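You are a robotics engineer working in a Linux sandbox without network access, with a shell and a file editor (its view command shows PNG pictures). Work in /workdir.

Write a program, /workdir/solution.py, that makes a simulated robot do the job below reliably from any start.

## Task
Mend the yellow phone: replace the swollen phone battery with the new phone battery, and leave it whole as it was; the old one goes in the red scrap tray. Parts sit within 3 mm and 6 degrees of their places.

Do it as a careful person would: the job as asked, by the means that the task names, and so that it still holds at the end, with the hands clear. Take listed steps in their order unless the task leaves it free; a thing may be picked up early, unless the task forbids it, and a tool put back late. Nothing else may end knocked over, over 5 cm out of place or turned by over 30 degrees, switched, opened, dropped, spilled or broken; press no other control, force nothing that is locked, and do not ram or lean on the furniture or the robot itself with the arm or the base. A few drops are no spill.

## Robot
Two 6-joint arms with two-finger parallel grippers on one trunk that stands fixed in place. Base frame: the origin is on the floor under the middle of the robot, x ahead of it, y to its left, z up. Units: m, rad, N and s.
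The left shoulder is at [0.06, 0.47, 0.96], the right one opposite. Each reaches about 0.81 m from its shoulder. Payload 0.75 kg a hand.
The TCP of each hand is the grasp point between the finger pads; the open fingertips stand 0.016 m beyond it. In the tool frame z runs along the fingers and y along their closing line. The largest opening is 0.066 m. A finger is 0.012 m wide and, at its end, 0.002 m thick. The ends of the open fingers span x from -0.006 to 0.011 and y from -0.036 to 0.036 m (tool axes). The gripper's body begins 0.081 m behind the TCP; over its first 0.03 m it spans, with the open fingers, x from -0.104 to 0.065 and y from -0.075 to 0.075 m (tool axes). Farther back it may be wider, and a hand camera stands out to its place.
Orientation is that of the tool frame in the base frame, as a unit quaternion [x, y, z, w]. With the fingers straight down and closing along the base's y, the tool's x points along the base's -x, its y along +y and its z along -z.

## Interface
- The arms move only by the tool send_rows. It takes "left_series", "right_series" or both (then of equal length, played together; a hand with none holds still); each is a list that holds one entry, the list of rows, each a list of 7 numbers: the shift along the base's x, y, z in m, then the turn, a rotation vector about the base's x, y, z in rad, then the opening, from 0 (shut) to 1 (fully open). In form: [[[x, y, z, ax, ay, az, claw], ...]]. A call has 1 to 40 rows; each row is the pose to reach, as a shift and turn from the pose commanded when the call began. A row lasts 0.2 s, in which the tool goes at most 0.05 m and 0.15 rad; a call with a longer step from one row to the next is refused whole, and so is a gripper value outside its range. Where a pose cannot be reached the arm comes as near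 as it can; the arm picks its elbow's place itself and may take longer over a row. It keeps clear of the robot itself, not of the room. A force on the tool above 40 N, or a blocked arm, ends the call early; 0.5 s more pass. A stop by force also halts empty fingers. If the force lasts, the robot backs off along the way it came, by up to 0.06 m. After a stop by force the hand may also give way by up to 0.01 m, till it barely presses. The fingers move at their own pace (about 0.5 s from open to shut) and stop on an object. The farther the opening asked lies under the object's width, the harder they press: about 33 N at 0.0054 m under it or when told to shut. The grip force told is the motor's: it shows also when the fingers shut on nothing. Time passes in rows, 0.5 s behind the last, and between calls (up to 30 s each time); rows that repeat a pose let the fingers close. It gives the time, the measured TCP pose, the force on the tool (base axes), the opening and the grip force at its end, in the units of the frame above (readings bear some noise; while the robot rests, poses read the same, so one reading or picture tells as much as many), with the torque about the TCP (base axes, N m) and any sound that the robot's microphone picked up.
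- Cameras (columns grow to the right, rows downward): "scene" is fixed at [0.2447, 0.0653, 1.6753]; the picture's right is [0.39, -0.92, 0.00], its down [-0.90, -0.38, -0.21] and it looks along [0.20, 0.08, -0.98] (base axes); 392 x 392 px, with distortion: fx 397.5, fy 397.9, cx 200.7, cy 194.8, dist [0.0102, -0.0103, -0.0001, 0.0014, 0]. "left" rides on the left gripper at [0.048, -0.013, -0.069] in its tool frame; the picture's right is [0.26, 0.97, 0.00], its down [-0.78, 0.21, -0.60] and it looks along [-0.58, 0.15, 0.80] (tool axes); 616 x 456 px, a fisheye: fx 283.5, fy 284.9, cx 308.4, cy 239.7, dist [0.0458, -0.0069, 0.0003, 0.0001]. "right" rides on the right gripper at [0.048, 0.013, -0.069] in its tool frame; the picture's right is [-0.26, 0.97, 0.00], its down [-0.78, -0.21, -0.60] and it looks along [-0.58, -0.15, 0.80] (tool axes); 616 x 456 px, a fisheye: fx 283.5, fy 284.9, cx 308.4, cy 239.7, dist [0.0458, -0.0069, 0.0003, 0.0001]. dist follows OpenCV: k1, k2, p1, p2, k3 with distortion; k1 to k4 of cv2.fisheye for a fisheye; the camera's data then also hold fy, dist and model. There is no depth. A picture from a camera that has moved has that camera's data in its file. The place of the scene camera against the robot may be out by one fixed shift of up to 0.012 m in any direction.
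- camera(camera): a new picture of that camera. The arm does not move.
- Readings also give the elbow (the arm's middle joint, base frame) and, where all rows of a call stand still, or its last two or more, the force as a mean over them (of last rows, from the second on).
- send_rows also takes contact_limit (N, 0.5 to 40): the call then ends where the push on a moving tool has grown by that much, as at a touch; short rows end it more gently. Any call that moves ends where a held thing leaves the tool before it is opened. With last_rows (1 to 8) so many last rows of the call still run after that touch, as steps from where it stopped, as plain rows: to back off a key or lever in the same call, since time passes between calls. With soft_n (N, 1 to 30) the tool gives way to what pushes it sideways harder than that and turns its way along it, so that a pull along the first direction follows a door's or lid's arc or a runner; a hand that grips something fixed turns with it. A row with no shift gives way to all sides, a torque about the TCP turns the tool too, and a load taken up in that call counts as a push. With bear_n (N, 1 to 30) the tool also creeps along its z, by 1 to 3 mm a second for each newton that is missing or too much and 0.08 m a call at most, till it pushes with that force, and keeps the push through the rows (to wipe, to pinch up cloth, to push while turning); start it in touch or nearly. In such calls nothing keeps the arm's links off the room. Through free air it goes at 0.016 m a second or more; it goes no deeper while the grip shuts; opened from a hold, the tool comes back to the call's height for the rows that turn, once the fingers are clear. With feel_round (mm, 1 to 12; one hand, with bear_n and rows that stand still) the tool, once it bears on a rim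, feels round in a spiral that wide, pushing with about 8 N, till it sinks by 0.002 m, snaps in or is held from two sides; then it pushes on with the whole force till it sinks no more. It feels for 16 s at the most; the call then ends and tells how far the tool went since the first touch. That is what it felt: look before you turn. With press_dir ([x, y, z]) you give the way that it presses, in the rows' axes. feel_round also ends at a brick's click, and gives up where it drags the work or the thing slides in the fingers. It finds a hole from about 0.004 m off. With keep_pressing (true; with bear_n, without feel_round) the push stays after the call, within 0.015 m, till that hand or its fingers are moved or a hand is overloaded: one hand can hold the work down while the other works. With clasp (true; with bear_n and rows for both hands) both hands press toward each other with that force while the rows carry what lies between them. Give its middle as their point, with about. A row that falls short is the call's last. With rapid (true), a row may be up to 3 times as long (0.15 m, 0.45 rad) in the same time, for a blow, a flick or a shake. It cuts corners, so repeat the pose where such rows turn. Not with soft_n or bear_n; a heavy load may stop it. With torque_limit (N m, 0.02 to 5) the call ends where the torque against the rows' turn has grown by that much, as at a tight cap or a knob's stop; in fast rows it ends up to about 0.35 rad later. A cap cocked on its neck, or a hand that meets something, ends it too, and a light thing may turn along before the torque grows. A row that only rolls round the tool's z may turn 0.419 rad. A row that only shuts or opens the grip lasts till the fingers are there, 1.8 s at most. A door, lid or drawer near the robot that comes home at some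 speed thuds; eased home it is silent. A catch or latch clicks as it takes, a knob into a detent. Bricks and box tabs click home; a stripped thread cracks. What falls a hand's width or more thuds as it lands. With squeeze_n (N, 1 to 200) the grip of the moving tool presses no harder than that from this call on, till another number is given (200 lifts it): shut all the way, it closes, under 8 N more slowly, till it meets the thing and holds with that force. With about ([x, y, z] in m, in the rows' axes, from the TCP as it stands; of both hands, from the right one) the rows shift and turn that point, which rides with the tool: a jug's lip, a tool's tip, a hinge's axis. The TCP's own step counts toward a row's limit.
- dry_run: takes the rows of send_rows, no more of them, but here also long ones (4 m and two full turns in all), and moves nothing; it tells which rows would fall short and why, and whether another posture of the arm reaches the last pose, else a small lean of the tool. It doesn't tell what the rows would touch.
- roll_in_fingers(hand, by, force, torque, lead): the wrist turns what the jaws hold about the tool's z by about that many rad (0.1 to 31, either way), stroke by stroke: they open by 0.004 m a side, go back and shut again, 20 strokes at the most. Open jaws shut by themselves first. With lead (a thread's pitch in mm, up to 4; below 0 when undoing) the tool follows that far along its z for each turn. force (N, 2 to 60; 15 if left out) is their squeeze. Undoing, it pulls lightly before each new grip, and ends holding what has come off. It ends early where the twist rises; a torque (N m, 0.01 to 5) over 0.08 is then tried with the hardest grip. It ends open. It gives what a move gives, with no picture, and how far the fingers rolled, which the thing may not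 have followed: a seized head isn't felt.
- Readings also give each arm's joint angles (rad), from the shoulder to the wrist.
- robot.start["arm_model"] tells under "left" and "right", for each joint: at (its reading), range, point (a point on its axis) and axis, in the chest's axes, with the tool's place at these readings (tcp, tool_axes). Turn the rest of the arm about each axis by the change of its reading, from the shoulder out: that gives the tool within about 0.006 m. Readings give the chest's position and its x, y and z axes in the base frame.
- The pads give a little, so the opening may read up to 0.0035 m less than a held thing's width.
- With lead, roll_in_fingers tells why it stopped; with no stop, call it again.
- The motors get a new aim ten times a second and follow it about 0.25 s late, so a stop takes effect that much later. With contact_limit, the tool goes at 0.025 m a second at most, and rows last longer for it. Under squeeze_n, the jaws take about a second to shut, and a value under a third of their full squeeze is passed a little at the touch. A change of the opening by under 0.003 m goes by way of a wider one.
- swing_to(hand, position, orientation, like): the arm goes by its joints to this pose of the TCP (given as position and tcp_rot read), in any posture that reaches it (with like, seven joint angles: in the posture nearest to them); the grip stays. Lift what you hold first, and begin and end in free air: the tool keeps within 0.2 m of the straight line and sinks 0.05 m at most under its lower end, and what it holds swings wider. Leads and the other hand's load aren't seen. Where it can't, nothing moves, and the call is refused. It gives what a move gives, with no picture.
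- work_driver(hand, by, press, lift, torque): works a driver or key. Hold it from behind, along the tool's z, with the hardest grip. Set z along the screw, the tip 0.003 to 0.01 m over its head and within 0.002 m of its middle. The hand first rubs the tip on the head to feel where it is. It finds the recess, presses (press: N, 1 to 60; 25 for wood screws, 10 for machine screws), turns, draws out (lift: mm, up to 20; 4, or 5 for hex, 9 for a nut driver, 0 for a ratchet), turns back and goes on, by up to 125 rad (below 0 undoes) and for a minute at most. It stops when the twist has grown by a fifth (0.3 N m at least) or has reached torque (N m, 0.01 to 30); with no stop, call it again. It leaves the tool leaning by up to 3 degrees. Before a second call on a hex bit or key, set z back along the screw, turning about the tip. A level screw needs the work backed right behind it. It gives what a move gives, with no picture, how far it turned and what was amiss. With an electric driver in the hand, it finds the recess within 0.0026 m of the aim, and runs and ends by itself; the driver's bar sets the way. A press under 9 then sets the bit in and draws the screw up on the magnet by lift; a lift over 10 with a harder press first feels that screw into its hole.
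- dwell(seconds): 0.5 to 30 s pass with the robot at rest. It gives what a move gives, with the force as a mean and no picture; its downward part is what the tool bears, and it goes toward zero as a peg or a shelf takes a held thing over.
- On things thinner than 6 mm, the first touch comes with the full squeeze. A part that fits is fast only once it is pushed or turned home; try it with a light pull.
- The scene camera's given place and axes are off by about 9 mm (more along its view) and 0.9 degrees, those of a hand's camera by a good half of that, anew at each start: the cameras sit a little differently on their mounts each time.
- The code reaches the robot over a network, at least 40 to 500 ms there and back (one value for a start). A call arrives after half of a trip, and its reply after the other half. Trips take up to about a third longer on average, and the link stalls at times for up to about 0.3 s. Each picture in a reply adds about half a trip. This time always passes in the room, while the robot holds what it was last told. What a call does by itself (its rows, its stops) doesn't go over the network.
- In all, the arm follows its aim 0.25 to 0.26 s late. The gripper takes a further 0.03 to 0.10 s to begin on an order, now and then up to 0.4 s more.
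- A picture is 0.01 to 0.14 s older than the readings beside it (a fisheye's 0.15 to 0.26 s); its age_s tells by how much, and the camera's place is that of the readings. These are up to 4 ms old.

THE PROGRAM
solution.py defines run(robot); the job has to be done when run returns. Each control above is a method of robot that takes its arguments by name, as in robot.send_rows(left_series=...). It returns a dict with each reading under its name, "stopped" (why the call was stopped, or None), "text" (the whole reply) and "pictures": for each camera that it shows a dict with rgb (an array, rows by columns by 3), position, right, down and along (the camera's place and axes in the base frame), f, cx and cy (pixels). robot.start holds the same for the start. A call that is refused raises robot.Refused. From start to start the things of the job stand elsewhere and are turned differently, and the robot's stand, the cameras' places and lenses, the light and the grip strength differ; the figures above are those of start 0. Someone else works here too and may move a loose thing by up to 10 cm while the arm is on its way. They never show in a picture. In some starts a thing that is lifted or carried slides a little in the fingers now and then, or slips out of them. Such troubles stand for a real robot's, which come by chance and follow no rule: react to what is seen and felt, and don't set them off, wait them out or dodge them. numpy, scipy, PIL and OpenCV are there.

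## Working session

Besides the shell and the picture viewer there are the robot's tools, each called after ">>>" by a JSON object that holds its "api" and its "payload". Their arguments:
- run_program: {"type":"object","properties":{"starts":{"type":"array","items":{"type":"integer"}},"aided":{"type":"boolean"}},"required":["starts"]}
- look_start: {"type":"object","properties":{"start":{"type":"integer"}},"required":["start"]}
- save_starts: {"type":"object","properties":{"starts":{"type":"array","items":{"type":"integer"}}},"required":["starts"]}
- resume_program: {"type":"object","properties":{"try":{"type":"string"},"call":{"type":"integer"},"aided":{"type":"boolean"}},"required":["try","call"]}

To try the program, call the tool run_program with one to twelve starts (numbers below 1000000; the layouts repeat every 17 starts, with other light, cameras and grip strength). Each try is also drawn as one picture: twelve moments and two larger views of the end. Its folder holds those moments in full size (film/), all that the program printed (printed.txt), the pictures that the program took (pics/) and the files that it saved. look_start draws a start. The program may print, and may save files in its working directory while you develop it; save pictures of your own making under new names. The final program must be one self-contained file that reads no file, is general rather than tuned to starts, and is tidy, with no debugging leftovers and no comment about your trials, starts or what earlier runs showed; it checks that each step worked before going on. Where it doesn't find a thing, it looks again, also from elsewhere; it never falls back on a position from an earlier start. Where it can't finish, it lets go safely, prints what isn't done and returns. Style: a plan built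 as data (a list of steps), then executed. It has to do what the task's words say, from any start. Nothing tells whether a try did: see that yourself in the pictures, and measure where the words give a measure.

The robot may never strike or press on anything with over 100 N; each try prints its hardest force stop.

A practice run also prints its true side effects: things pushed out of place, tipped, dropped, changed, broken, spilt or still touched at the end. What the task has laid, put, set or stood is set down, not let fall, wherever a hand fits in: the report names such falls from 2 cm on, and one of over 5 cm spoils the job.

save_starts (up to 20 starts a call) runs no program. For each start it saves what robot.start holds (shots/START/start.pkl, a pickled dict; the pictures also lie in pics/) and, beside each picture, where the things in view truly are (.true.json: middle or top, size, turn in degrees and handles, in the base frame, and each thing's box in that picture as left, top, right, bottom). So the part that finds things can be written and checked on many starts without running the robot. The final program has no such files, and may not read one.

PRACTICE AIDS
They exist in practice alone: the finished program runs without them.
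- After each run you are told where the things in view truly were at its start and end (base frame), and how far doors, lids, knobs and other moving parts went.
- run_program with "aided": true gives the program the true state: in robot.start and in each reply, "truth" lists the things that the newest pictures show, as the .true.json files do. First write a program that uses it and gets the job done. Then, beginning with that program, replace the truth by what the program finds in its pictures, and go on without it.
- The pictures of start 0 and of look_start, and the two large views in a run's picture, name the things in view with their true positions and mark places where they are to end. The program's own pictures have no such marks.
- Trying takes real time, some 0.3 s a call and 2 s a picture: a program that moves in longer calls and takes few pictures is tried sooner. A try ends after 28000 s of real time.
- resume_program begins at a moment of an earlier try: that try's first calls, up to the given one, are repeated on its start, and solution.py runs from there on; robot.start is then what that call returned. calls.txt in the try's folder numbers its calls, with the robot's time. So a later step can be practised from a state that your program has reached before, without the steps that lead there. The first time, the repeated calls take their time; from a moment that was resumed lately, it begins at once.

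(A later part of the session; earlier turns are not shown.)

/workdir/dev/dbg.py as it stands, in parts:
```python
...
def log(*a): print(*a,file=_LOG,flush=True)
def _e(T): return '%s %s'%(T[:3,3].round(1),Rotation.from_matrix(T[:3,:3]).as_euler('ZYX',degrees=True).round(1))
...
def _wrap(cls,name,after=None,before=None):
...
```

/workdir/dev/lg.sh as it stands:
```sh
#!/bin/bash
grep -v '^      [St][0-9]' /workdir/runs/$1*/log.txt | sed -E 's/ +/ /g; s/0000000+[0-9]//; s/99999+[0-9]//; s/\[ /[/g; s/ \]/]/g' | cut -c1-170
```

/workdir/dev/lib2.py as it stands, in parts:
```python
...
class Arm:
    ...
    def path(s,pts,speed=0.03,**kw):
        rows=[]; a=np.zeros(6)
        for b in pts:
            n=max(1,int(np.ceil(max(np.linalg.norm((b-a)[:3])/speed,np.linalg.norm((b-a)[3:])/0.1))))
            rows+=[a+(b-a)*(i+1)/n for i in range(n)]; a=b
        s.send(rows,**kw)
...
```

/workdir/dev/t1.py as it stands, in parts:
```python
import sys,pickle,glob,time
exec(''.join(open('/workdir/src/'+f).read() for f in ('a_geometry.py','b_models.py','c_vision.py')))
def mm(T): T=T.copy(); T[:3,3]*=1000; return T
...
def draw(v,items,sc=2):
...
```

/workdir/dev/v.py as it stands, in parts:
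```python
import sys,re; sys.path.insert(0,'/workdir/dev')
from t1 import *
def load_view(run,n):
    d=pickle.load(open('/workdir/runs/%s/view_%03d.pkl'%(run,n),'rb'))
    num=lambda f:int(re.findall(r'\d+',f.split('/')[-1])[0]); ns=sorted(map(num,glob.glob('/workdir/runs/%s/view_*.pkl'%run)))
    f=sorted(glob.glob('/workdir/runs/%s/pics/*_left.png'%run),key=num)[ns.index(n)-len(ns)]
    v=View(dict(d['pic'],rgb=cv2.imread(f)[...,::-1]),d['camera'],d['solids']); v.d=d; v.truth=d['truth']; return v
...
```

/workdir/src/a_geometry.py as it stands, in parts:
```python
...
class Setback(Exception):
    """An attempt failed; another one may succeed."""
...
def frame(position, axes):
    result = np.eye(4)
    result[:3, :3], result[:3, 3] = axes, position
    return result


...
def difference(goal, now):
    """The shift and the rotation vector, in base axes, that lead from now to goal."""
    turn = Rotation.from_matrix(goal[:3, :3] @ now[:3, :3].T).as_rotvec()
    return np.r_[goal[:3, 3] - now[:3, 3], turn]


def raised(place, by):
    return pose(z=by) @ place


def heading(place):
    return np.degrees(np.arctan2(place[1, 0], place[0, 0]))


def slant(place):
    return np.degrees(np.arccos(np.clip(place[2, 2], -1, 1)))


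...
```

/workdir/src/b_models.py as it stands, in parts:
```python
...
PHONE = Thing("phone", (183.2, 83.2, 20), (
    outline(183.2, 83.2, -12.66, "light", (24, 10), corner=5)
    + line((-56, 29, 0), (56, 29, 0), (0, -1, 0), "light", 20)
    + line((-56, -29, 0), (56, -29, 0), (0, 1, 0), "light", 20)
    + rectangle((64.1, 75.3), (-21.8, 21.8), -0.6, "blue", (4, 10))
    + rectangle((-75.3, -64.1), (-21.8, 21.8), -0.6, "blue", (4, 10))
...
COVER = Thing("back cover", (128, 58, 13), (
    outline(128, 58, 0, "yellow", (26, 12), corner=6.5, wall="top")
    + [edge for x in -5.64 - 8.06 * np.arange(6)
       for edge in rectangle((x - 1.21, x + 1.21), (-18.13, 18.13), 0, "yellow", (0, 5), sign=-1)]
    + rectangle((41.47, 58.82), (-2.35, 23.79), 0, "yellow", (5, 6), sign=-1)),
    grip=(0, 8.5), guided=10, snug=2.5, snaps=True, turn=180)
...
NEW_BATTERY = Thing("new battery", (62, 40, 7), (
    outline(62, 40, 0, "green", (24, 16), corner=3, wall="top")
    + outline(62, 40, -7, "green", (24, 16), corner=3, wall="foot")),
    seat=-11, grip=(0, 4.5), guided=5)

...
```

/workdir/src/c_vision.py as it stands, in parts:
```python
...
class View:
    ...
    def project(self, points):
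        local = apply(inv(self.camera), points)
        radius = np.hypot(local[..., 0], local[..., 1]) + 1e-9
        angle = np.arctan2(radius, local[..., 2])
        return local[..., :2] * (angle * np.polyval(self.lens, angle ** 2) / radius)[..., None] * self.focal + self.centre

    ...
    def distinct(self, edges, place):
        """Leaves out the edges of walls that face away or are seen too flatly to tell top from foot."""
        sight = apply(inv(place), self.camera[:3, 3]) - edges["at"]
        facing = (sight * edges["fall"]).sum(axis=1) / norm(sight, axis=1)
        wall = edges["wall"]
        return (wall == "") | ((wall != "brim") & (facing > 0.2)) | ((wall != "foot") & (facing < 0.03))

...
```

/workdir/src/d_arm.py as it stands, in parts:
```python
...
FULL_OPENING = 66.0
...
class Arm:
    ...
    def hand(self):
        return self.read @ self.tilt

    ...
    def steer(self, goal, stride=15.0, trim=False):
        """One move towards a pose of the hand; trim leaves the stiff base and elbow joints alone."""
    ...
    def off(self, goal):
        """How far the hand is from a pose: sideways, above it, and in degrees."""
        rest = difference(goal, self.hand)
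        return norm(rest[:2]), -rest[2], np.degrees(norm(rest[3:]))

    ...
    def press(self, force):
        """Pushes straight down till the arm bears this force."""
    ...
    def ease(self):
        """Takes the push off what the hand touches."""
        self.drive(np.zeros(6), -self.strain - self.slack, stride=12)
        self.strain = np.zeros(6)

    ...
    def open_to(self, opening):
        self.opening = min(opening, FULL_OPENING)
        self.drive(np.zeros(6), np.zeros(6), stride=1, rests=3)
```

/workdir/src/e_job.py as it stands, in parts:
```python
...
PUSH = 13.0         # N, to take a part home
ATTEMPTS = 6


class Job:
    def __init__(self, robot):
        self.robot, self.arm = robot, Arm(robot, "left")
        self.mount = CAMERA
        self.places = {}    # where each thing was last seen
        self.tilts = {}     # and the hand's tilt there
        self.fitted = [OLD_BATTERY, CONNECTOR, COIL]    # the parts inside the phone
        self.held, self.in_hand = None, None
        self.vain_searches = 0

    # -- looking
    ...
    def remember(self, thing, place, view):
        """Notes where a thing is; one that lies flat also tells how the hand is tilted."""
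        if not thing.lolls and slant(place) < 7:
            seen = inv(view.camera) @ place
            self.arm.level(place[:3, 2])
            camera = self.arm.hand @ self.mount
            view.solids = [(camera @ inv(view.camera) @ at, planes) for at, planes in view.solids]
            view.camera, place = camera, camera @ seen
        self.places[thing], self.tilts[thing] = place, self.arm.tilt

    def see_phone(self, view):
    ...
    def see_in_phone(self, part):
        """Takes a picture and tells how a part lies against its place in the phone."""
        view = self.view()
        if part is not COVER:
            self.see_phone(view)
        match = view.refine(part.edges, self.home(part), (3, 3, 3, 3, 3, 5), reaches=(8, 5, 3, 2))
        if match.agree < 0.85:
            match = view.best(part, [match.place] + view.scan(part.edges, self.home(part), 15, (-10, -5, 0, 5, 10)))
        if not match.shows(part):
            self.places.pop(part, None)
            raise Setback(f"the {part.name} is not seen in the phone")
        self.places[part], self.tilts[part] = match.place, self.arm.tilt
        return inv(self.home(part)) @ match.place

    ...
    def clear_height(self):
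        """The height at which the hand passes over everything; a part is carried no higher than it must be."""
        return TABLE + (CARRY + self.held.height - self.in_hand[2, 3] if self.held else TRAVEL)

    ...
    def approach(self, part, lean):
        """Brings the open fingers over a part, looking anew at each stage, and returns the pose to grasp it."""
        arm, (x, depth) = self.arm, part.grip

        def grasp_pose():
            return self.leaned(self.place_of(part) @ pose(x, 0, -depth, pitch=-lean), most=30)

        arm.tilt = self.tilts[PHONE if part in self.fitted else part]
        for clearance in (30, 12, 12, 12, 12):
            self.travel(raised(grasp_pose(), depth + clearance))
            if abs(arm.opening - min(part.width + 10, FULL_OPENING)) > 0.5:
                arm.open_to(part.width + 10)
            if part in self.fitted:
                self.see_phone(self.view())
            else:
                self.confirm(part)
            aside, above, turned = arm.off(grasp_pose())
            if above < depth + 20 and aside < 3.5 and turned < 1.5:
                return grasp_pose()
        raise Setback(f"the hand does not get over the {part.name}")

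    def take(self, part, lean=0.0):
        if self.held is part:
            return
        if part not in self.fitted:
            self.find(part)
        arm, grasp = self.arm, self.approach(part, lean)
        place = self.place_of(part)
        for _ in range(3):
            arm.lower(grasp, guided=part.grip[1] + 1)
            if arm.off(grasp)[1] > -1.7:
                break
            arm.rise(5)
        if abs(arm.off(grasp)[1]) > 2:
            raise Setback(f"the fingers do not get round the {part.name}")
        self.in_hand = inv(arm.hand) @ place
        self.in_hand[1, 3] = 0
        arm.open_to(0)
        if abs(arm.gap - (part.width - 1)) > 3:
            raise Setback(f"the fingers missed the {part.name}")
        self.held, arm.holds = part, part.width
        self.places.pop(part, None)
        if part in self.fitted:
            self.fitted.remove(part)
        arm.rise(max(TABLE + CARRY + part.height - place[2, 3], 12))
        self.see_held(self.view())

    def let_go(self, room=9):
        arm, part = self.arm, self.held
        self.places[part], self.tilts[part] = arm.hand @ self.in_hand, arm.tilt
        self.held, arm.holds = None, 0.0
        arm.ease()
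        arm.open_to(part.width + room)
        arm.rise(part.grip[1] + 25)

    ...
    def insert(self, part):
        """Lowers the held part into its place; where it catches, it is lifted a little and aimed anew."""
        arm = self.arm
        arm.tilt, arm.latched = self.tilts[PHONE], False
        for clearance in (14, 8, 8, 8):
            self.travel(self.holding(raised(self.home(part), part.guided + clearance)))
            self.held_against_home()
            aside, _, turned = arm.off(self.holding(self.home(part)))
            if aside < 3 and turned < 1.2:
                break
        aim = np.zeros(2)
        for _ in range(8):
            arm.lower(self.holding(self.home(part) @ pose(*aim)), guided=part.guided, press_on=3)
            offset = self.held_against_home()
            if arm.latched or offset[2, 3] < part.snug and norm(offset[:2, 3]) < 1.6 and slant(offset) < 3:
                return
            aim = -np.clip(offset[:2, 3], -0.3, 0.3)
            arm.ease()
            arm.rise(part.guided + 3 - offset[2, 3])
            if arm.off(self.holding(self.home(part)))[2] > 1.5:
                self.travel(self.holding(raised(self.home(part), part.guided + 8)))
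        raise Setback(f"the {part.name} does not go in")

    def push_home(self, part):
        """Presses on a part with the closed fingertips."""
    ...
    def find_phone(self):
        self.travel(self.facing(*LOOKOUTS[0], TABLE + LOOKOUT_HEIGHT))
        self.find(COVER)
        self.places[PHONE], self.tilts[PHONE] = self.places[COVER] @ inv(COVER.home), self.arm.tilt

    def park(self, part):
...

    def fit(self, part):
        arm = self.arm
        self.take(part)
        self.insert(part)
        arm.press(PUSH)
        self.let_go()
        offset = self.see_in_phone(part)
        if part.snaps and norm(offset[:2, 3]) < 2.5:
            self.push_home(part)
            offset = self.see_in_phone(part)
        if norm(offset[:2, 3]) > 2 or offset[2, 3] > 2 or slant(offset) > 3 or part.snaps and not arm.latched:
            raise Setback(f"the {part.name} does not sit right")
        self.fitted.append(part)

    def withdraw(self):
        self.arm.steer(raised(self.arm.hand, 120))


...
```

```bash
cd /workdir && cat > dev/ev.sh <<'E'
#!/bin/bash
for r in /workdir/runs/$1*; do echo -n "${r#/workdir/runs/}: "; grep -E "== step|heard|SETB" $r/log.txt | sed -E 's/.*== step ([0-9]+).*/|\1/; s/.*!! ([0-9]+).*heard: ([a-z, ]+).*/\2@\1/; s/.*SETBACK.*/X/' | tr '\n' ' ' | sed 's/|0 |1 |2 //'; echo; done
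E
chmod +x dev/ev.sh; dev/ev.sh 026; for s in 35 39 40 43; do echo "=== $s"; dev/lg.sh 026_start$s | grep -B9 -A3 SETB | cut -c1-130; done
```

```text
026_start33: |3 pop@31 |4 |5 pop@92 |6 |7 |8 snap@230 |9 |10 snap@322 |11 
026_start34: |3 pop@27 |4 |5 pop@88 |6 |7 |8 snap@230 |9 |10 snap@317 |11 
026_start35: |3 pop@31 |4 |5 pop@88 |6 |7 |8 X |8 snap@238 pop@241 snap@242 |9 |10 snap@343 |11 
026_start36: |3 pop@25 |4 |5 pop@93 |6 |7 |8 snap@239 pop@240 snap@254 |9 |10 snap@346 |11 
026_start37: |3 pop@23 |4 |5 pop@86 |6 |7 X |7 X |7 X |7 X |7 X |7 |8 snap@458 |9 |10 snap@526 |11 
026_start38: |3 pop@31 |4 |5 pop@89 |6 |7 |8 snap@244 pop@245 snap@253 |9 |10 snap@344 |11 
026_start39: |3 pop@26 |4 |5 pop@88 |6 |7 |8 snap@234 pop@237 snap@256 X |8 pop@277 snap@287 |9 |10 snap@379 |11 
026_start40: |3 pop@23 |4 |5 pop@90 |6 |7 |8 snap@292 X |8 pop@314 snap@325 |9 |10 snap@418 |11 
026_start41: |3 pop@28 |4 |5 pop@89 |6 |7 |8 snap@257 |9 |10 snap@337 |11 
026_start42: |3 pop@25 |4 |5 pop@83 |6 X |6 |7 X |7 |8 snap@294 pop@295 snap@308 |9 |10 snap@415 |11 
026_start43: |3 pop@24 |4 |5 pop@89 |6 |7 X |7 |8 snap@237 |9 |10 snap@379 pop@380 snap@387 |11 
026_start44: |3 pop@23 |4 |5 pop@83 |6 |7 |8 snap@220 pop@223 snap@224 pop@225 snap@236 |9 |10 snap@315 |11 
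=== 35
 press 13.0 [0.1 -1.6 13.3] [489.9 139.8 780.9] [0. 31. 0. -4. 0. -2.]
 ease [0.7 0.3 -2.3] [489.2 140.2 781.3]
 open 49 49.0 [1.8 -1.5 -0.6] [489.7 138.8 781.2]
 rose [490.5 138.6 812.5]
 phone@198 [498.3 140. 778.4] [0.1 0. 0.] 0.76/0.96 tilt [0.2 -0.6 0.]
 inphone new battery [-0.3 -0.5 1.1] [-0. 1.1 0.5] 1.00/1.00 [([0.484, 0.138, 0.783], 0.0, 0)]
== step 8 plug in the battery connector (call 198, t=349)
 open 34 34.0 [-2.5 1.3 1.1] [510. 218.5 794.6]
 loose@204 battery connector False 1.00/0.00* [([0.565, 0.23, 0.763], 1.0, 17)]
 ## SETBACK the battery connector is not where it should be 
 ease [0.4 -0.6 -0.1] [510.5 219. 794.7]
== step 8 plug in the battery connector (call 206, t=362)
 loose@208 battery connector [565.3 229.3 770.6] [1.6 -18. -1.] 1.00/1.00* [([0.565, 0.23, 0.763], 1.0, 17)]
=== 39
 lower True [1.2 -0.6 1.1] [0.3 -0.2 -0.3] [0.6 -0.7 6.1]
 press from [576. 188.3 791.4]
 !! 256 None ['heard: snap']
 press 13.0 [-2.4 1. 13.1] [575.9 188.3 791.3] [0. 31. -10. 0. 17. 3.]
 ease [4.5 -2.9 5.] [575.8 188.2 791.3]
 rose [576.7 187.7 814.3]
 open 34 34.0 [6. -3.6 -1.] [578.5 186.9 817.8]
 phone@261 [549. 189.4 779.] [-0.8 -0. -0.] 0.58/1.00 tilt [-3. 0.5 0.]
 inphone battery connector [-0.2 0.9 2.1] [-13.6 0.6 3.2] 1.00/1.00 [([0.568, 0.189, 0.788], -14.0, 5)]
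 ## SETBACK the battery connector does not sit right 
 ease [2.6 -2.3 0.8] [578.4 187.5 816.7]
== step 8 plug in the battery connector (call 263, t=441)
 loose@266 battery connector [570.7 189.4 792.1] [-14.5 0.3 5.3] 1.00/1.00* [([0.568, 0.189, 0.788], -14.0, 5)]
=== 40
 !! 292 None ['heard: snap']
 lower True [0.7 -0.7 1.] [0.2 0.1 -0.1] [-3. 1.9 5.]
 press from [523.8 136.3 792.1]
 press 13.0 [1.6 -0.1 14.9] [523.9 136.2 791.9] [0. 32. 6. 0. 0. 0.]
 ease [2.3 -2.6 0.2] [523.7 136.4 792.3]
 rose [523.7 136.6 817.3]
 open 34 34.1 [-1. 1.3 -0.7] [524.3 136.1 821.7]
 phone@299 [498.2 135.6 779.8] [3.2 0. 0.] 0.55/0.88 tilt [1.3 -0.9 -0.4]
 inphone battery connector [-1.2 -0.2 2.] [0. -1.1 0.1] 1.00/1.00 [([0.517, 0.138, 0.787], 0.0, 0)]
 ## SETBACK the battery connector does not sit right 
 ease [-1.4 1. -0.7] [522.8 136.9 821.6]
== step 8 plug in the battery connector (call 301, t=462)
 loose@303 battery connector [518.8 136.4 792.8] [3.2 -1.7 -0.4] 1.00/1.00* [([0.517, 0.138, 0.787], 0.0, 0)]
=== 43
 against [0. -0.3 18.4] [0.4 0.1 0.]
 lower True [0.9 -2. 2.] [-0.5 0.4 -0.6] [-3. 1.6 5.2]
 held@181 [-0.4 -0. 5.8] [0.3 -2.2 -1.] 0.78/0.91*
 phone@181 [497.7 234.9 781.3] [-2.3 -0. -0.] 0.74/0.88 tilt [2.2 1.6 0.]
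 against [-1.1 -1.6 3.2] [-0.8 -0.8 -2.3]
 ease [-2. 0.7 1.3] [485.9 232.9 785.7]
 rose [487.4 231.8 788.9]
 lower True [-1.6 -0.4 1.] [0.8 0.3 -0.1] [-3.9 2.6 4.5]
 held@189 [-0.4 -0. 5.8] [0.3 -2.2 -1.] 0.82/0.75*
 ## SETBACK the new battery is not seen in the hand 
 ease [-2.7 -0.3 3.] [485.6 235.3 783.6]
== step 7 fit the new battery (call 191, t=295)
 held@193 [-0.3 -0.1 5.4] [0.1 -3.2 -1.1] 0.74/0.90*
```

```bash
cd /workdir && echo "=== 37"; dev/lg.sh 026_start37 | sed -n '/== step 7/,/== step 8/p' | grep -E "loose|SETB|lower|held@|!!|inphone" | cut -c1-135 | head -70; echo "=== 42"; dev/lg.sh 026_start42 | sed -n '/== step 6/,/== step 8/p' | grep -E "loose|SETB|lower|!!|inphone|rose" | cut -c1-135 | head -50
```

```text
=== 37
 loose@149 new battery False 1.00/0.20* [([0.377, 0.029, 0.778], -1.0, 0)]
 loose@155 new battery False 0.88/0.76* [([0.377, 0.029, 0.778], -1.0, 0)]
 loose@157 new battery [380.2 28.7 780.] [-3.2 0. -0.] 1.00/1.00* [([0.377, 0.029, 0.778], -1.0, 0)]
 loose@159 new battery [382. 28.5 780.4] [-3.4 0. 0.] 1.00/1.00* [([0.377, 0.029, 0.778], -1.0, 0)]
 loose@162 new battery [381.8 29.8 780.4] [-3.6 -0. -0.] 1.00/1.00* [([0.377, 0.029, 0.778], -1.0, 0)]
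 loose@165 new battery [381.8 29.8 781.] [-3.7 -0. -0.] 1.00/1.00* [([0.377, 0.029, 0.778], -1.0, 0)]
 lower False [-0.7 0.1 -1.5] [1.1 0.6 -0.3] [-2. 2.1 0.3]
 held@174 [-0. 0.1 6.4] [-0.1 -2. -0.9] 0.73/1.00
 !! 175 stopped in row 18 (left hand): the held thing left the tool; the commanded pose is now the measured one ['stopped in row 18 (le
 ## SETBACK the part slipped out of the fingers 
 loose@180 new battery [462.6 86.1 773.4] [-1. 0.5 11.6] 1.00/0.77* [([0.464, 0.086, 0.769], 3.0, 15)]
 loose@182 new battery [468.1 82.9 766.8] [-0.4 -0. 0.] 0.80/1.00* [([0.464, 0.086, 0.769], 3.0, 15)]
 loose@185 new battery [467. 84.7 772.7] [-0.8 -0.8 13.3] 1.00/1.00* [([0.464, 0.086, 0.769], 3.0, 15)]
 loose@188 new battery [468. 84.7 774.4] [-0.4 -0.4 13.8] 1.00/1.00* [([0.464, 0.086, 0.769], 3.0, 15)]
 loose@191 new battery [467.8 84.5 774.7] [-0.5 -0.3 13.9] 0.90/0.84* [([0.464, 0.086, 0.769], 3.0, 15)]
 lower True [-1. 0.4 5.5] [0.5 -0.4 -0.] [-1.5 -0.8 8.1]
 ## SETBACK the fingers do not get round the new battery 
 loose@201 new battery [467.3 68.4 770.3] [-1. 0. 0.] 1.00/1.00* [([0.464, 0.086, 0.769], 3.0, 15)]
 loose@203 new battery [464.5 64.3 773.3] [0.3 -0. 0.] 1.00/1.00* [([0.464, 0.086, 0.769], 3.0, 15)]
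 loose@210 new battery [469. 80.6 773.8] [1.2 -0. 0.] 1.00/0.78* [([0.464, 0.086, 0.769], 3.0, 15)]
 loose@219 new battery [468.7 82.6 774.7] [0.2 -0. -0.] 0.83/1.00* [([0.464, 0.086, 0.769], 3.0, 15)]
 loose@225 new battery [468.6 82.2 774.] [-0.5 0. 0.] 1.00/1.00* [([0.464, 0.086, 0.769], 3.0, 15)]
 loose@231 new battery False 0.85/0.95* [([0.464, 0.086, 0.769], 3.0, 15)]
 ## SETBACK the new battery is not where it should be 
 loose@239 new battery [464.9 62.9 770.] [-7. 0. 0.] 0.54/0.98* [([0.464, 0.086, 0.769], 3.0, 15)]
 loose@246 new battery [461.3 65.1 774.5] [-0.4 0. 0.] 1.00/0.97* [([0.464, 0.086, 0.769], 3.0, 15)]
 loose@253 new battery [470.2 75.4 776.6] [1.5 -0. 0.] 0.92/0.78* [([0.464, 0.086, 0.769], 3.0, 15)]
 loose@261 new battery [468.1 79.1 773.3] [0.6 -0. -0.] 1.00/1.00* [([0.464, 0.086, 0.769], 3.0, 15)]
 loose@270 new battery [468.4 82.2 773.3] [-0.6 0. 0.] 1.00/1.00* [([0.464, 0.086, 0.769], 3.0, 15)]
 loose@276 new battery [459.3 85.9 776.] [-5.3 -0. 0.] 0.81/1.00* [([0.455, 0.089, 0.769], -2.0, 17)]
 loose@279 new battery [459.4 83.6 774.9] [-6.2 0. 0.] 1.00/1.00* [([0.455, 0.089, 0.769], -2.0, 17)]
 ## SETBACK the hand does not get over the new battery 
 loose@285 new battery [448.6 51.2 777.9] [-6.3 0. 0.] 1.00/1.00* [([0.455, 0.089, 0.769], -2.0, 17)]
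 loose@292 new battery [453. 59.8 769.4] [-4.8 0. 0.] 1.00/1.00* [([0.455, 0.089, 0.769], -2.0, 17)]
 loose@300 new battery [459. 76.4 771.3] [-3.6 -0. 0.] 1.00/0.83* [([0.455, 0.089, 0.769], -2.0, 17)]
 loose@309 new battery [460. 87.1 773.5] [-4.9 -0. -0.] 1.00/0.78* [([0.455, 0.089, 0.769], -2.0, 17)]
 loose@315 new battery [459.3 83.4 773.6] [-5.5 0. -0.] 1.00/1.00* [([0.455, 0.089, 0.769], -2.0, 17)]
 lower True [1.4 -1.7 15.] [0.3 -1.4 0.4] [-3. 2.4 1.2]
 ## SETBACK the fingers do not get round the new battery 
 loose@327 new battery [446.6 49.2 775.8] [-4.9 0. 0.] 1.00/1.00* [([0.455, 0.089, 0.769], -2.0, 17)]
 loose@334 new battery [457.8 64.1 771.6] [-5. 0. -0.] 1.00/1.00* [([0.455, 0.089, 0.769], -2.0, 17)]
 loose@342 new battery [461.6 80.3 775.3] [-2.3 -0. 0.] 1.00/0.82* [([0.455, 0.089, 0.769], -2.0, 17)]
 loose@351 new battery [458.7 86.3 776.4] [-3.2 -0. 0.] 0.86/1.00* [([0.455, 0.089, 0.77], -2.0, 17)]
 loose@356 new battery [458. 83.1 775.3] [-5.4 0. -0.] 1.00/1.00* [([0.455, 0.089, 0.77], -2.0, 17)]
 loose@358 new battery [458.1 82.7 774.2] [-5.4 0. 0.] 1.00/1.00* [([0.455, 0.089, 0.77], -2.0, 17)]
 lower True [-0.2 -0.4 1.] [-0.5 0.2 -0.] [-2.2 1.3 5.4]
 held@378 [0.1 0. 3.5] [0. -0.1 0.6] 0.82/0.81*
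 held@381 [-0.5 -0.1 2.7] [2.5 0.7 -0.4] 0.77/0.96
 held@383 [-0.6 0. 3.3] [2.8 1.5 -2.6] 0.77/1.00
 held@385 [-0.9 0. 3.3] [2.7 0.9 -4.1] 0.80/0.93
 held@387 [-0.9 0. 3.4] [2.7 1.3 -3.7] 0.77/1.00
 lower True [-0.3 -0.1 2.2] [0.9 0.2 0.3] [-4.4 4.6 6.1]
 held@396 [-0.6 -0. 3.6] [0.2 2.3 -3.6] 0.79/0.93
 lower True [0.1 -0.6 1.] [-0. -0. -0.2] [-4.1 1.4 5.6]
 held@404 [-0.5 -0.1 3.5] [0.1 2.5 -2.9] 0.80/0.98
 inphone new battery [-0.4 -0.7 0.9] [-0.1 0.2 0.3] 1.00/0.89 [([0.484, 0.138, 0.783], 0.0, 0)]
=== 42
 loose@103 scrap tray False 0.32/0.55* [([0.536, 0.004, 0.774], -10.0, 0)]
 loose@105 scrap tray False 0.99/0.04* [([0.536, 0.004, 0.774], -10.0, 0)]
 loose@107 scrap tray [544.3 10.7 786.1] [-6.8 0. 0.] 0.60/1.00* [([0.536, 0.004, 0.774], -10.0, 0)]
 loose@110 scrap tray [540.4 6.3 786.8] [-7. -0. -0.] 0.94/1.00* [([0.536, 0.004, 0.774], -10.0, 0)]
 lower False [1.1 -0.4 0.5] [0.3 -0.2 -0.3] [-0.8 1.3 0.8]
 !! 133 stopped in row 5 (left hand): the held thing left the tool; the commanded pose is now the measured one ['stopped in row 5 (left
 ## SETBACK the part slipped out of the fingers 
 loose@138 swollen battery [485.2 136.6 789.9] [8.1 -0. 0.] 1.00/0.99* [([0.485, 0.142, 0.786], 6.0, 5)]
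 loose@141 swollen battery [485.1 137.9 790.3] [8.4 -0. 0.] 0.95/0.97* [([0.485, 0.142, 0.786], 6.0, 5)]
 loose@144 swollen battery [486.8 144.3 789.2] [7.6 -0. -0.] 1.00/0.83* [([0.485, 0.142, 0.786], 6.0, 5)]
 loose@146 swollen battery [487.5 145.7 790.] [7.6 -0. 0.] 1.00/0.84* [([0.485, 0.142, 0.786], 6.0, 5)]
 loose@148 swollen battery [487.6 146.1 790.5] [7.9 0. 0.] 1.00/0.73* [([0.485, 0.142, 0.786], 6.0, 5)]
 lower False [0.8 0.7 -0.8] [-0.3 -0.8 0.3] [-1.3 0.9 1.]
 rose [487. 149.3 802.]
 loose@162 scrap tray [540.3 7.5 786.8] [-9. 0. -0.] 0.49/1.00* [([0.536, 0.004, 0.774], -10.0, 0)]
 lower True [1.1 -1.4 2.3] [-0. -0.7 -0.] [-2.9 0.8 4.1]
 rose [532.2 4.2 794.6]
 loose@174 swollen battery [536.6 3.4 768.5] [-31.6 0. -0.] 1.00/0.83* [([0.53, 0.002, 0.767], -32.0, 0)]
 loose@180 new battery False 0.53/0.00* [([0.376, -0.011, 0.778], 15.0, 0)]
 loose@184 new battery False 0.80/0.76* [([0.376, -0.011, 0.778], 15.0, 0)]
 loose@187 new battery False 0.93/0.75* [([0.376, -0.011, 0.778], 15.0, 0)]
 loose@190 new battery False 1.00/0.00* [([0.376, -0.011, 0.778], 15.0, 0)]
 loose@193 new battery False 1.00/0.11* [([0.376, -0.011, 0.778], 15.0, 0)]
 loose@196 new battery False 1.00/0.01* [([0.376, -0.011, 0.778], 15.0, 0)]
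 loose@199 new battery False 1.00/0.00* [([0.376, -0.011, 0.778], 15.0, 0)]
 loose@202 new battery False 1.00/0.00* [([0.376, -0.011, 0.778], 15.0, 0)]
 loose@205 new battery False 0.70/0.75* [([0.376, -0.011, 0.778], 15.0, 0)]
 ## SETBACK the new battery is not found 
 loose@210 new battery False 0.79/0.72* [([0.376, -0.011, 0.778], 15.0, 0)]
 loose@213 new battery False 1.00/0.73* [([0.376, -0.011, 0.778], 15.0, 0)]
 loose@216 new battery False 0.77/0.65* [([0.376, -0.011, 0.778], 15.0, 0)]
 loose@219 new battery False 1.00/0.00* [([0.376, -0.011, 0.778], 15.0, 0)]
 loose@222 new battery [381. -6.5 775.4] [13.6 -0. 0.] 0.60/1.00* [([0.376, -0.011, 0.778], 15.0, 0)]
 loose@228 new battery [378.5 -9.5 781.6] [14. -0. 0.] 1.00/1.00* [([0.376, -0.011, 0.778], 15.0, 0)]
 loose@235 new battery [379.6 -7. 781.9] [14.1 0. 0.] 1.00/1.00* [([0.376, -0.011, 0.778], 15.0, 0)]
 loose@239 new battery [379.3 -7.2 781.6] [14. -0. -0.] 1.00/1.00* [([0.376, -0.011, 0.778], 15.0, 0)]
 lower False [-0.7 1.9 -4.2] [0.7 1.3 0.] [-4. 5. 1.]
 rose [376.9 -3.4 777.8]
 lower False [1.3 -1.1 0.5] [0.1 1. 0.2] [0.3 1.7 0.1]
 rose [382.5 -12.5 810.9]
 lower True [0.5 -0.1 0.3] [-0.3 -0.3 -0.3] [-1.6 1.4 5.]
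 rose [488.6 138.7 812.1]
 inphone new battery [-0.1 -0.4 0.6] [-0.1 0.4 0.4] 1.00/1.00 [([0.484, 0.138, 0.783], 0.0, 0)]
```

```bash
cd /workdir && python - <<'E'
import sys; sys.path.insert(0,'/workdir/dev')
from v import *
np.set_printoptions(suppress=True)
ims=[]
for r,n in [('026_start37',180),('026_start37',182),('026_start37',191),('026_start37',201),('026_start42',184),('026_start42',187),('026_start42',213),('026_start43',189)]:
    v=load_view(r,n); fits=[f for f in v.d['fits'] if len(f[0])==len(NEW_BATTERY.edges)]
    sc=lambda f:(f[3]-.5)*(f[2]*v.distinct(f[0],v.camera@f[1]).sum())**.5
    e,T,sh,ag=max(fits,key=sc); T=v.camera@T
    im=draw(v,[(e,T,[])],sc=3); c=(np.array([616,456])-v.project(T[:3,3]))*3
    half=int(np.clip(3*283*50/norm(T[:3,3]-v.camera[:3,3]),150,420))
    im=cv2.resize(cv2.getRectSubPix(np.clip(im*1.2,0,255).astype(np.uint8),(2*half,2*half),tuple(map(float,c))),(380,380),interpolation=cv2.INTER_AREA)
    cv2.putText(im,'%s:%d %.2f'%(r[-2:],n,ag),(5,20),0,0.6,(255,255,255),2); ims.append(im)
cv2.imwrite('w/m.png',np.vstack([np.hstack(ims[:4]),np.hstack(ims[4:])]))
E
dev/lg.sh 026_start40 | grep inphone | cut -c1-90
```

```text
 inphone new battery [0.1 -0.3 0.9] [-0.2 0.3 0.1] 1.00/1.00 [([0.484, 0.138, 0.783], 0.0,
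 inphone battery connector [-0.5 -0.1 1.7] [-0.2 -0.7 0.5] 1.00/1.00 [([0.517, 0.138, 0.78
 inphone battery connector [-1.2 -0.2 2.] [0. -1.1 0.1] 1.00/1.00 [([0.517, 0.138, 0.787],
 inphone battery connector [-0.8 -0.3 1.5] [-0.2 -0.6 0.6] 1.00/1.00 [([0.517, 0.138, 0.78
 inphone battery connector [-0. -0.2 1.5] [-0.1 -0.2 0.2] 1.00/1.00 [([0.517, 0.138, 0.787
 inphone charging coil plate [-0.1 -0.7 0.9] [0.1 -0.2 -0.4] 1.00/0.99 [([0.484, 0.138, 0.
 inphone back cover [0.2 -0.8 -0.6] [-0.2 -0.2 0.1] 0.94/1.00 [([0.495, 0.138, 0.787], 0.0
 inphone back cover [0.4 -0.6 -0.6] [-0. -0.1 0.3] 0.94/1.00 [([0.495, 0.138, 0.787], 0.0,
```

View /workdir/w/m.png

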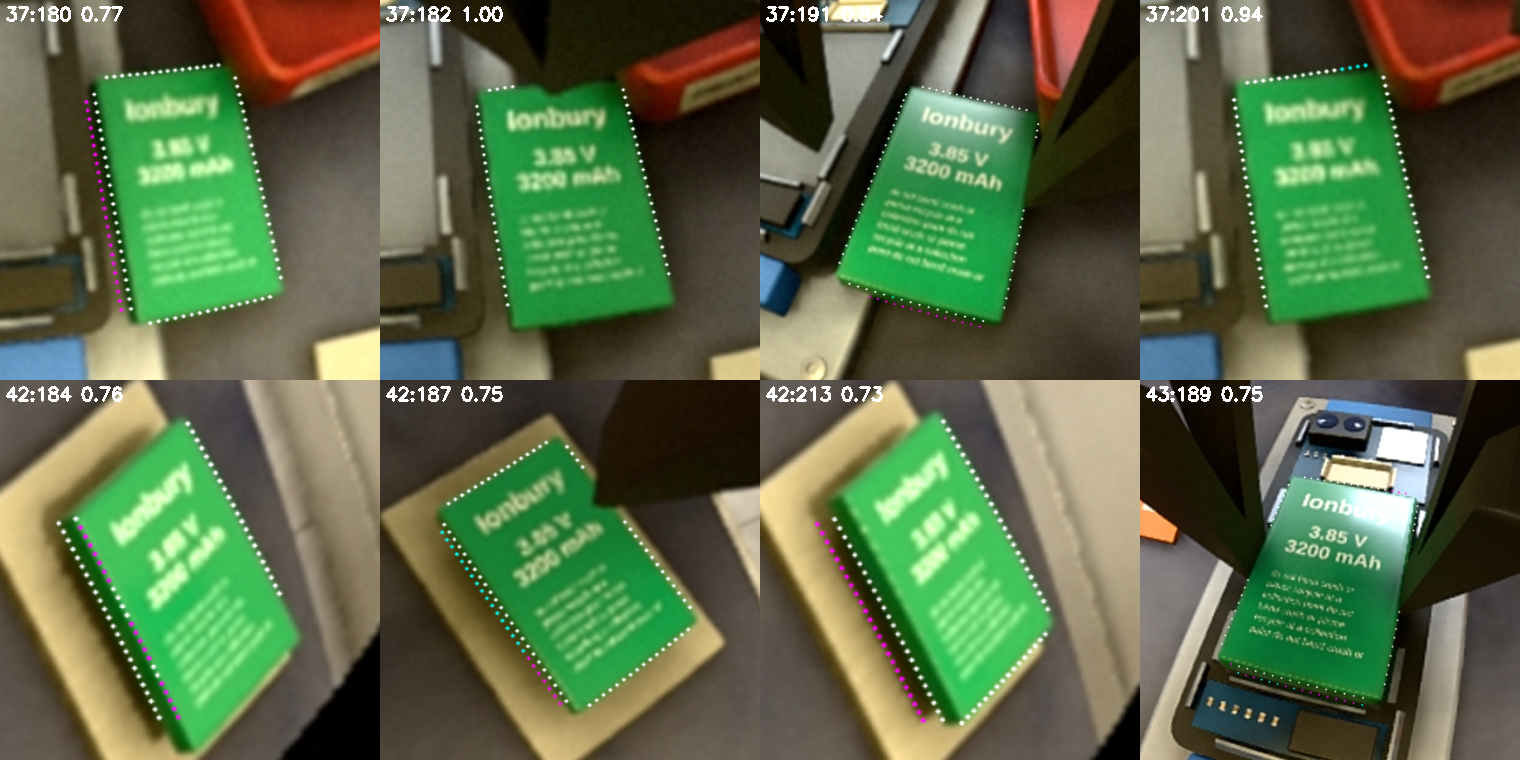

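```bash
cd /workdir && python - <<'E'
import sys; sys.path.insert(0,'dev'); from sub import sub
sub('b_models.py',[("seat=-11, grip=(0, 4.5), guided=5)","seat=-11, grip=(0, 4.5), guided=5, likeness=0.66)")])
sub('d_arm.py',[("-self.strain - self.slack, stride=12","-self.strain - self.slack / 2, stride=12")])
sub('e_job.py',[
 ("ATTEMPTS = 6","ATTEMPTS = 10"),
 ("        self.tilts = {}     # and the hand's tilt there\n",""),
 ("        self.vain_searches = 0\n","        self.vain_searches, self.vain_grasps = 0, 0\n"),
 ('''        """Notes where a thing is; one that lies flat also tells how the hand is tilted."""
        if not thing.lolls and slant(place) < 7:
''','''        """Notes where a thing is. The phone, open or closed, lies level and so tells how the hand is tilted."""
        if thing is PHONE or PHONE not in self.places:
'''),
 ("        self.places[thing], self.tilts[thing] = place, self.arm.tilt\n","        self.places[thing] = place\n"),
 ("        self.places[part], self.tilts[part] = match.place, self.arm.tilt\n","        self.places[part] = match.place\n"),
 ("        arm.tilt = self.tilts[PHONE if part in self.fitted else part]\n",""),
 ("        arm, (x, depth) = self.arm, part.grip\n","        arm, (x, depth) = self.arm, part.grip\n        opening = min(part.width + (5 if self.vain_grasps % 2 else 10), FULL_OPENING)\n"),
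 ('''            if abs(arm.opening - min(part.width + 10, FULL_OPENING)) > 0.5:
                arm.open_to(part.width + 10)
''','''            if arm.opening != opening:
                arm.open_to(opening)
'''),
 ('''            raise Setback(f"the fingers do not get round''','''            self.vain_grasps += 1
            raise Setback(f"the fingers do not get round'''),
 ("        self.held, arm.holds = part, part.width\n","        self.held, arm.holds, self.vain_grasps = part, part.width, 0\n"),
 ("        self.places[part], self.tilts[part] = arm.hand @ self.in_hand, arm.tilt\n","        self.places[part] = arm.hand @ self.in_hand\n"),
 ("arm.tilt, arm.latched = self.tilts[PHONE], False","arm.latched = False"),
 ("        self.places[PHONE], self.tilts[PHONE] = self.places[COVER] @ inv(COVER.home), self.arm.tilt\n","        self.places[PHONE] = self.places[COVER] @ inv(COVER.home)\n"),
 (("    def fit(self, part):","    def withdraw"),'''    def fit(self, part):
        self.take(part)
        self.insert(part)
        if not part.snaps:
            self.arm.press(PUSH)
        self.let_go()
        offset = self.see_in_phone(part)
        if part.snaps and norm(offset[:2, 3]) < 2.5 and abs(heading(offset)) < 5:
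            self.push_home(part)
            offset = self.see_in_phone(part)
        if not sits(part, offset) or part.snaps and not self.arm.latched:
            raise Setback(f"the {part.name} does not sit right")
        self.fitted.append(part)

'''),
 ("if arm.latched or offset[2, 3] < part.snug and norm(offset[:2, 3]) < 1.6 and slant(offset) < 3:","if arm.latched or sits(part, offset, within=1.6):"),
 ("class Job:\n",'''def sits(part, offset, within=2.0):
    """Whether a part with this offset from its place is down in it."""
    return norm(offset[:2, 3]) < within and offset[2, 3] < part.snug and slant(offset) < 3 and abs(heading(offset)) < 4


class Job:
'''),
])
E
grep -n "tilts" src/*.py; cat >> dev/dbg.py <<'E'
_DROP=int(open('/workdir/dev/drop').read())
if _DROP:
    _rng=None; _plan={}
    def _drop_before(s,*a,**k):
        global _rng
        if _rng is None:
            _rng=np.random.default_rng(int(abs(s.read[:3,3].sum())*1000)%100000+_DROP)
            for w in _rng.choice(8,2,replace=False): _plan[int(w)]=float(_rng.uniform(0.05,1))
            _plan['n']=-1; _plan['was']=0; log('  drops planned',_plan)
    _wrap(Arm,'steer',None,_drop_before)
    _tr0=Job.travel; _cnt=[-1]
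    def _travel(s,goal):
        if s.held and s.arm.off(goal)[0]>40:
            _cnt[0]+=1
            if _cnt[0] in _plan:
                d=difference(raised(goal,max(s.clear_height()-goal[2,3],0)),s.arm.hand)*_plan[_cnt[0]]
                s.arm.steer(frame(s.arm.hand[:3,3]+d[:3],Rotation.from_rotvec(d[3:]).as_matrix()@s.arm.hand[:3,:3]))
                log('  @@ DROP',s.held.name,_e(s.arm.hand)); s.arm.open_to(s.held.width+6); s.arm.holds=0; s.arm.open_to(0); raise Setback('dropped')
        _tr0(s,goal)
    Job.travel=_travel
E
echo 1 > dev/drop; dev/build.sh; python - <<'E'
import re
s=open('/workdir/dev/build.sh').read(); print(s)
E
```

```text
#!/bin/bash
# build.sh final | build.sh [run step [stop]]
cd /workdir; cat src/*.py > solution.py
[ "$1" = final ] && exit
if [ -n "$1" ] && [ "$1" != - ]; then echo "_RESUME=('$1',$2); _STOP=${3:-0}" >> solution.py; grep "== step $2 " runs/$1/log.txt | head -1; else echo "_RESUME=None; _STOP=${3:-0}" >> solution.py; fi
cat dev/dbg.py >> solution.py
python -c "import ast;ast.parse(open('solution.py').read())"
```

```bash
cd /workdir && ls && cat dev/build.sh && cat dev/drop && wc -l src/*.py solution.py && cat dev/dbg.py
```

```text
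dev
log.txt
pics
runs
shots
solution.py
src
start0
w
#!/bin/bash
# build.sh final | build.sh [run step [stop]]
cd /workdir; cat src/*.py > solution.py
[ "$1" = final ] && exit
if [ -n "$1" ] && [ "$1" != - ]; then echo "_RESUME=('$1',$2); _STOP=${3:-0}" >> solution.py; grep "== step $2 " runs/$1/log.txt | head -1; else echo "_RESUME=None; _STOP=${3:-0}" >> solution.py; fi
cat dev/dbg.py >> solution.py
python -c "import ast;ast.parse(open('solution.py').read())"
1
   66 src/a_geometry.py
  140 src/b_models.py
  179 src/c_vision.py
  180 src/d_arm.py
  421 src/e_job.py
 1100 solution.py
 2086 total


# ======== development instrumentation ========
import pickle, os, json, traceback
_LOG=open('log.txt','w')
def log(*a): print(*a,file=_LOG,flush=True)
def _e(T): return '%s %s'%(T[:3,3].round(1),Rotation.from_matrix(T[:3,:3]).as_euler('ZYX',degrees=True).round(1))
class _Spy:
    def __init__(s,r): s.r=r; s.start=r.start; s.Refused=r.Refused; s.n=_RESUME_CALL; s.t=0; s.truth=None; s.k=0
    def __getattr__(s,name):
        def call(**kw):
            rep=getattr(s.r,name)(**kw); s.n+=1; s.t=rep.get('t',s.t)
            if name=='camera':
                s.truth=rep.get('truth'); s.pic=rep['pictures'][kw['camera']]
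                if 'heard' in rep['text'] or s.n<8: log('      !!cam',s.n,list(rep),[l for l in rep['text'].split('\n') if not l.startswith(('left','right','chest','t:'))])
            else:
                ex=[l for l in rep['text'].split('\n') if not l.startswith(('left','right','chest','t:'))]
                if ex or rep.get('stopped'): log('      !!',s.n,rep.get('stopped'),ex)
            return rep
        return call
_goal=[None]
def _wrap(cls,name,after=None,before=None):
    if not hasattr(cls,name): return
    f=getattr(cls,name)
    def g(self,*a,**k):
        if before: before(self,*a,**k)
        r=f(self,*a,**k)
        if after: after(self,r,*a,**k)
        return r
    setattr(cls,name,g)
def _st(s,r,goal,stride=15,trim=False):
    d=difference(s.hand,goal); log('      %s%d'%('t' if trim else 'S',s.robot.n),d[:3].round(1),np.degrees(d[3:]).round(1),'F',s.force,'z%.1f'%s.hand[2,3],'g%.1f'%s.gap)
_wrap(Arm,'steer',_st)
_wrap(Arm,'lower',lambda s,r,goal,*a,**k:log('    lower',r,difference(s.hand,goal)[:3].round(1),np.degrees(difference(s.hand,goal)[3:]).round(1),s.force))
_wrap(Arm,'press',lambda s,r,f:log('    press',f,s.force,s.hand[:3,3].round(1),(s.strain*1000).round(0)),lambda s,f:log('    press from',s.hand[:3,3].round(1)))
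_wrap(Arm,'ease',lambda s,r:log('    ease',s.force,s.hand[:3,3].round(1)))
_wrap(Arm,'open_to',lambda s,r,w:log('    open',w,s.gap,s.force,s.hand[:3,3].round(1)))
_wrap(Arm,'rise',lambda s,r,w:log('    rose',s.hand[:3,3].round(1)))
def _view(s,v):
    r=s.robot; v.n=r.n
    pickle.dump(dict(pic={k:x for k,x in r.pic.items() if k!='rgb'},camera=v.camera,solids=v.solids,truth=r.truth,load=s.load(),places={k.name:p for k,p in s.places.items()},held=s.held and s.held.name,in_hand=s.in_hand,hand=s.arm.hand,fitted=[p.name for p in s.fitted]),open('view_%03d.pkl'%r.n,'wb'))
_wrap(Job,'view',_view)
_FITS=[]
def _ref(s,m,edges,guess,*a,**k):
    _FITS.append(m)
    d=pickle.load(open('view_%03d.pkl'%s.n,'rb')); d.setdefault('fits',[]).append((edges,inv(s.camera)@m.place,m.shown,m.agree)); pickle.dump(d,open('view_%03d.pkl'%s.n,'wb'))
_wrap(View,'refine',_ref)
def _q():
    t=' '.join('%.2f/%.2f'%(m.shown,m.agree) for m in sorted(_FITS,key=lambda m:-m.agree*(m.shown>.2))[:1])+('*' if len(_FITS)>1 else ''); _FITS.clear(); return t
def _tr(s,th):
    key={'swollen battery':'swollen','new battery':'new phone'}.get(th.name,th.name)
    return [(t['centre'],t['yaw']+90,t['tilt']) for t in s.robot.truth or [] if key in t['name'] and 'centre' in t and 'yaw' in t][:1]
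_wrap(Job,'see_phone',lambda s,r,v,**k:log('    phone@%d'%v.n,_e(s.places[PHONE]),_q(),'tilt',np.degrees(Rotation.from_matrix(s.arm.tilt[:3,:3]).as_rotvec()).round(1)))
_wrap(Job,'held_against_home',lambda s,r:log('    against',_e(r)))
_wrap(Job,'see_in_phone',lambda s,r,p:log('    inphone',p.name,None if r is None else _e(r),_q(),_tr(s,p)))
_wrap(Job,'see_held',lambda s,r,v:log('    held@%d'%v.n,_e(s.in_hand),_q()))
_wrap(Job,'see_loose',lambda s,r,th,*a,**k:log('    loose@%d'%s.robot.n,th.name,r and _e(s.places[th]),_q(),_tr(s,th)))
_wrap(Job,'calibrate_camera',lambda s,r:log('    mount',_e(inv(CAMERA)@s.mount),_q()))
_si=Setback.__init__
def _sinit(s,*a): log('  ## SETBACK',*a,_q()); _si(s,*a)
Setback.__init__=_sinit
_THINGS={t.name:t for t in (PHONE,COVER,COIL,CONNECTOR,OLD_BATTERY,NEW_BATTERY,TRAY)}
def _enc(x):
    if isinstance(x,Thing): return ('THING',x.name)
    if isinstance(x,dict): return {_enc(k):_enc(v) for k,v in x.items()}
    if isinstance(x,(list,set)): return type(x)(_enc(v) for v in x)
    return x
def _dec(x):
    if isinstance(x,tuple) and len(x)==2 and isinstance(x[0],str) and x[0]=='THING': return _THINGS[x[1]]
    if isinstance(x,dict): return {_dec(k):_dec(v) for k,v in x.items()}
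    if isinstance(x,(list,set)): return type(x)(_dec(v) for v in x)
    return x
def _step(i,title,action):
    def g(job,*a):
        log('== step %d %s (call %d, t=%.0f)'%(i,title,job.robot.n,job.robot.t))
        if not os.path.exists('state_%d.pkl'%i):
            pickle.dump((job.robot.n,_enc({k:v for k,v in job.__dict__.items() if k not in('robot','arm')}),{k:getattr(job.arm,k) for k in('tilt','slack','strain','opening','holds')}),open('state_%d.pkl'%i,'wb'))
        return getattr(Job,action.__name__)(job,*a)
    return g
PLAN[:]=[(t,_step(i,t,a),*r) for i,(t,a,*r) in enumerate(PLAN)]
_RESUME_CALL=0
if _RESUME:
    _RESUME_CALL,_js,_as=pickle.load(open('/workdir/runs/%s/state_%d.pkl'%_RESUME,'rb')); PLAN[:]=PLAN[_RESUME[1]:]
    def _ji(s,r,robot): s.__dict__.update(_dec(_js)); s.arm.__dict__.update(_as)
    _wrap(Job,'__init__',_ji)
if _STOP: PLAN[:]=PLAN[:_STOP-(_RESUME[1] if _RESUME else 0)]
_run=run
def run(robot):
    np.set_printoptions(suppress=True,linewidth=200)
    spy=_Spy(robot)
    try: _run(spy)
    except Setback: traceback.print_exc(limit=-2,file=_LOG)
    log('== end (call %d, t=%.0f)'%(spy.n,spy.t))
_DROP=int(open('/workdir/dev/drop').read())
if _DROP:
    _rng=None; _plan={}
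    def _drop_before(s,*a,**k):
        global _rng
        if _rng is None:
            _rng=np.random.default_rng(int(abs(s.read[:3,3].sum())*1000)%100000+_DROP)
            for w in _rng.choice(8,2,replace=False): _plan[int(w)]=float(_rng.uniform(0.05,1))
            _plan['n']=-1; _plan['was']=0; log('  drops planned',_plan)
    _wrap(Arm,'steer',None,_drop_before)
    _tr0=Job.travel; _cnt=[-1]
    def _travel(s,goal):
        if s.held and s.arm.off(goal)[0]>40:
            _cnt[0]+=1
            if _cnt[0] in _plan:
                d=difference(raised(goal,max(s.clear_height()-goal[2,3],0)),s.arm.hand)*_plan[_cnt[0]]
                s.arm.steer(frame(s.arm.hand[:3,3]+d[:3],Rotation.from_rotvec(d[3:]).as_matrix()@s.arm.hand[:3,:3]))
                log('  @@ DROP',s.held.name,_e(s.arm.hand)); s.arm.open_to(s.held.width+6); s.arm.holds=0; s.arm.open_to(0); raise Setback('dropped')
        _tr0(s,goal)
    Job.travel=_travel
```

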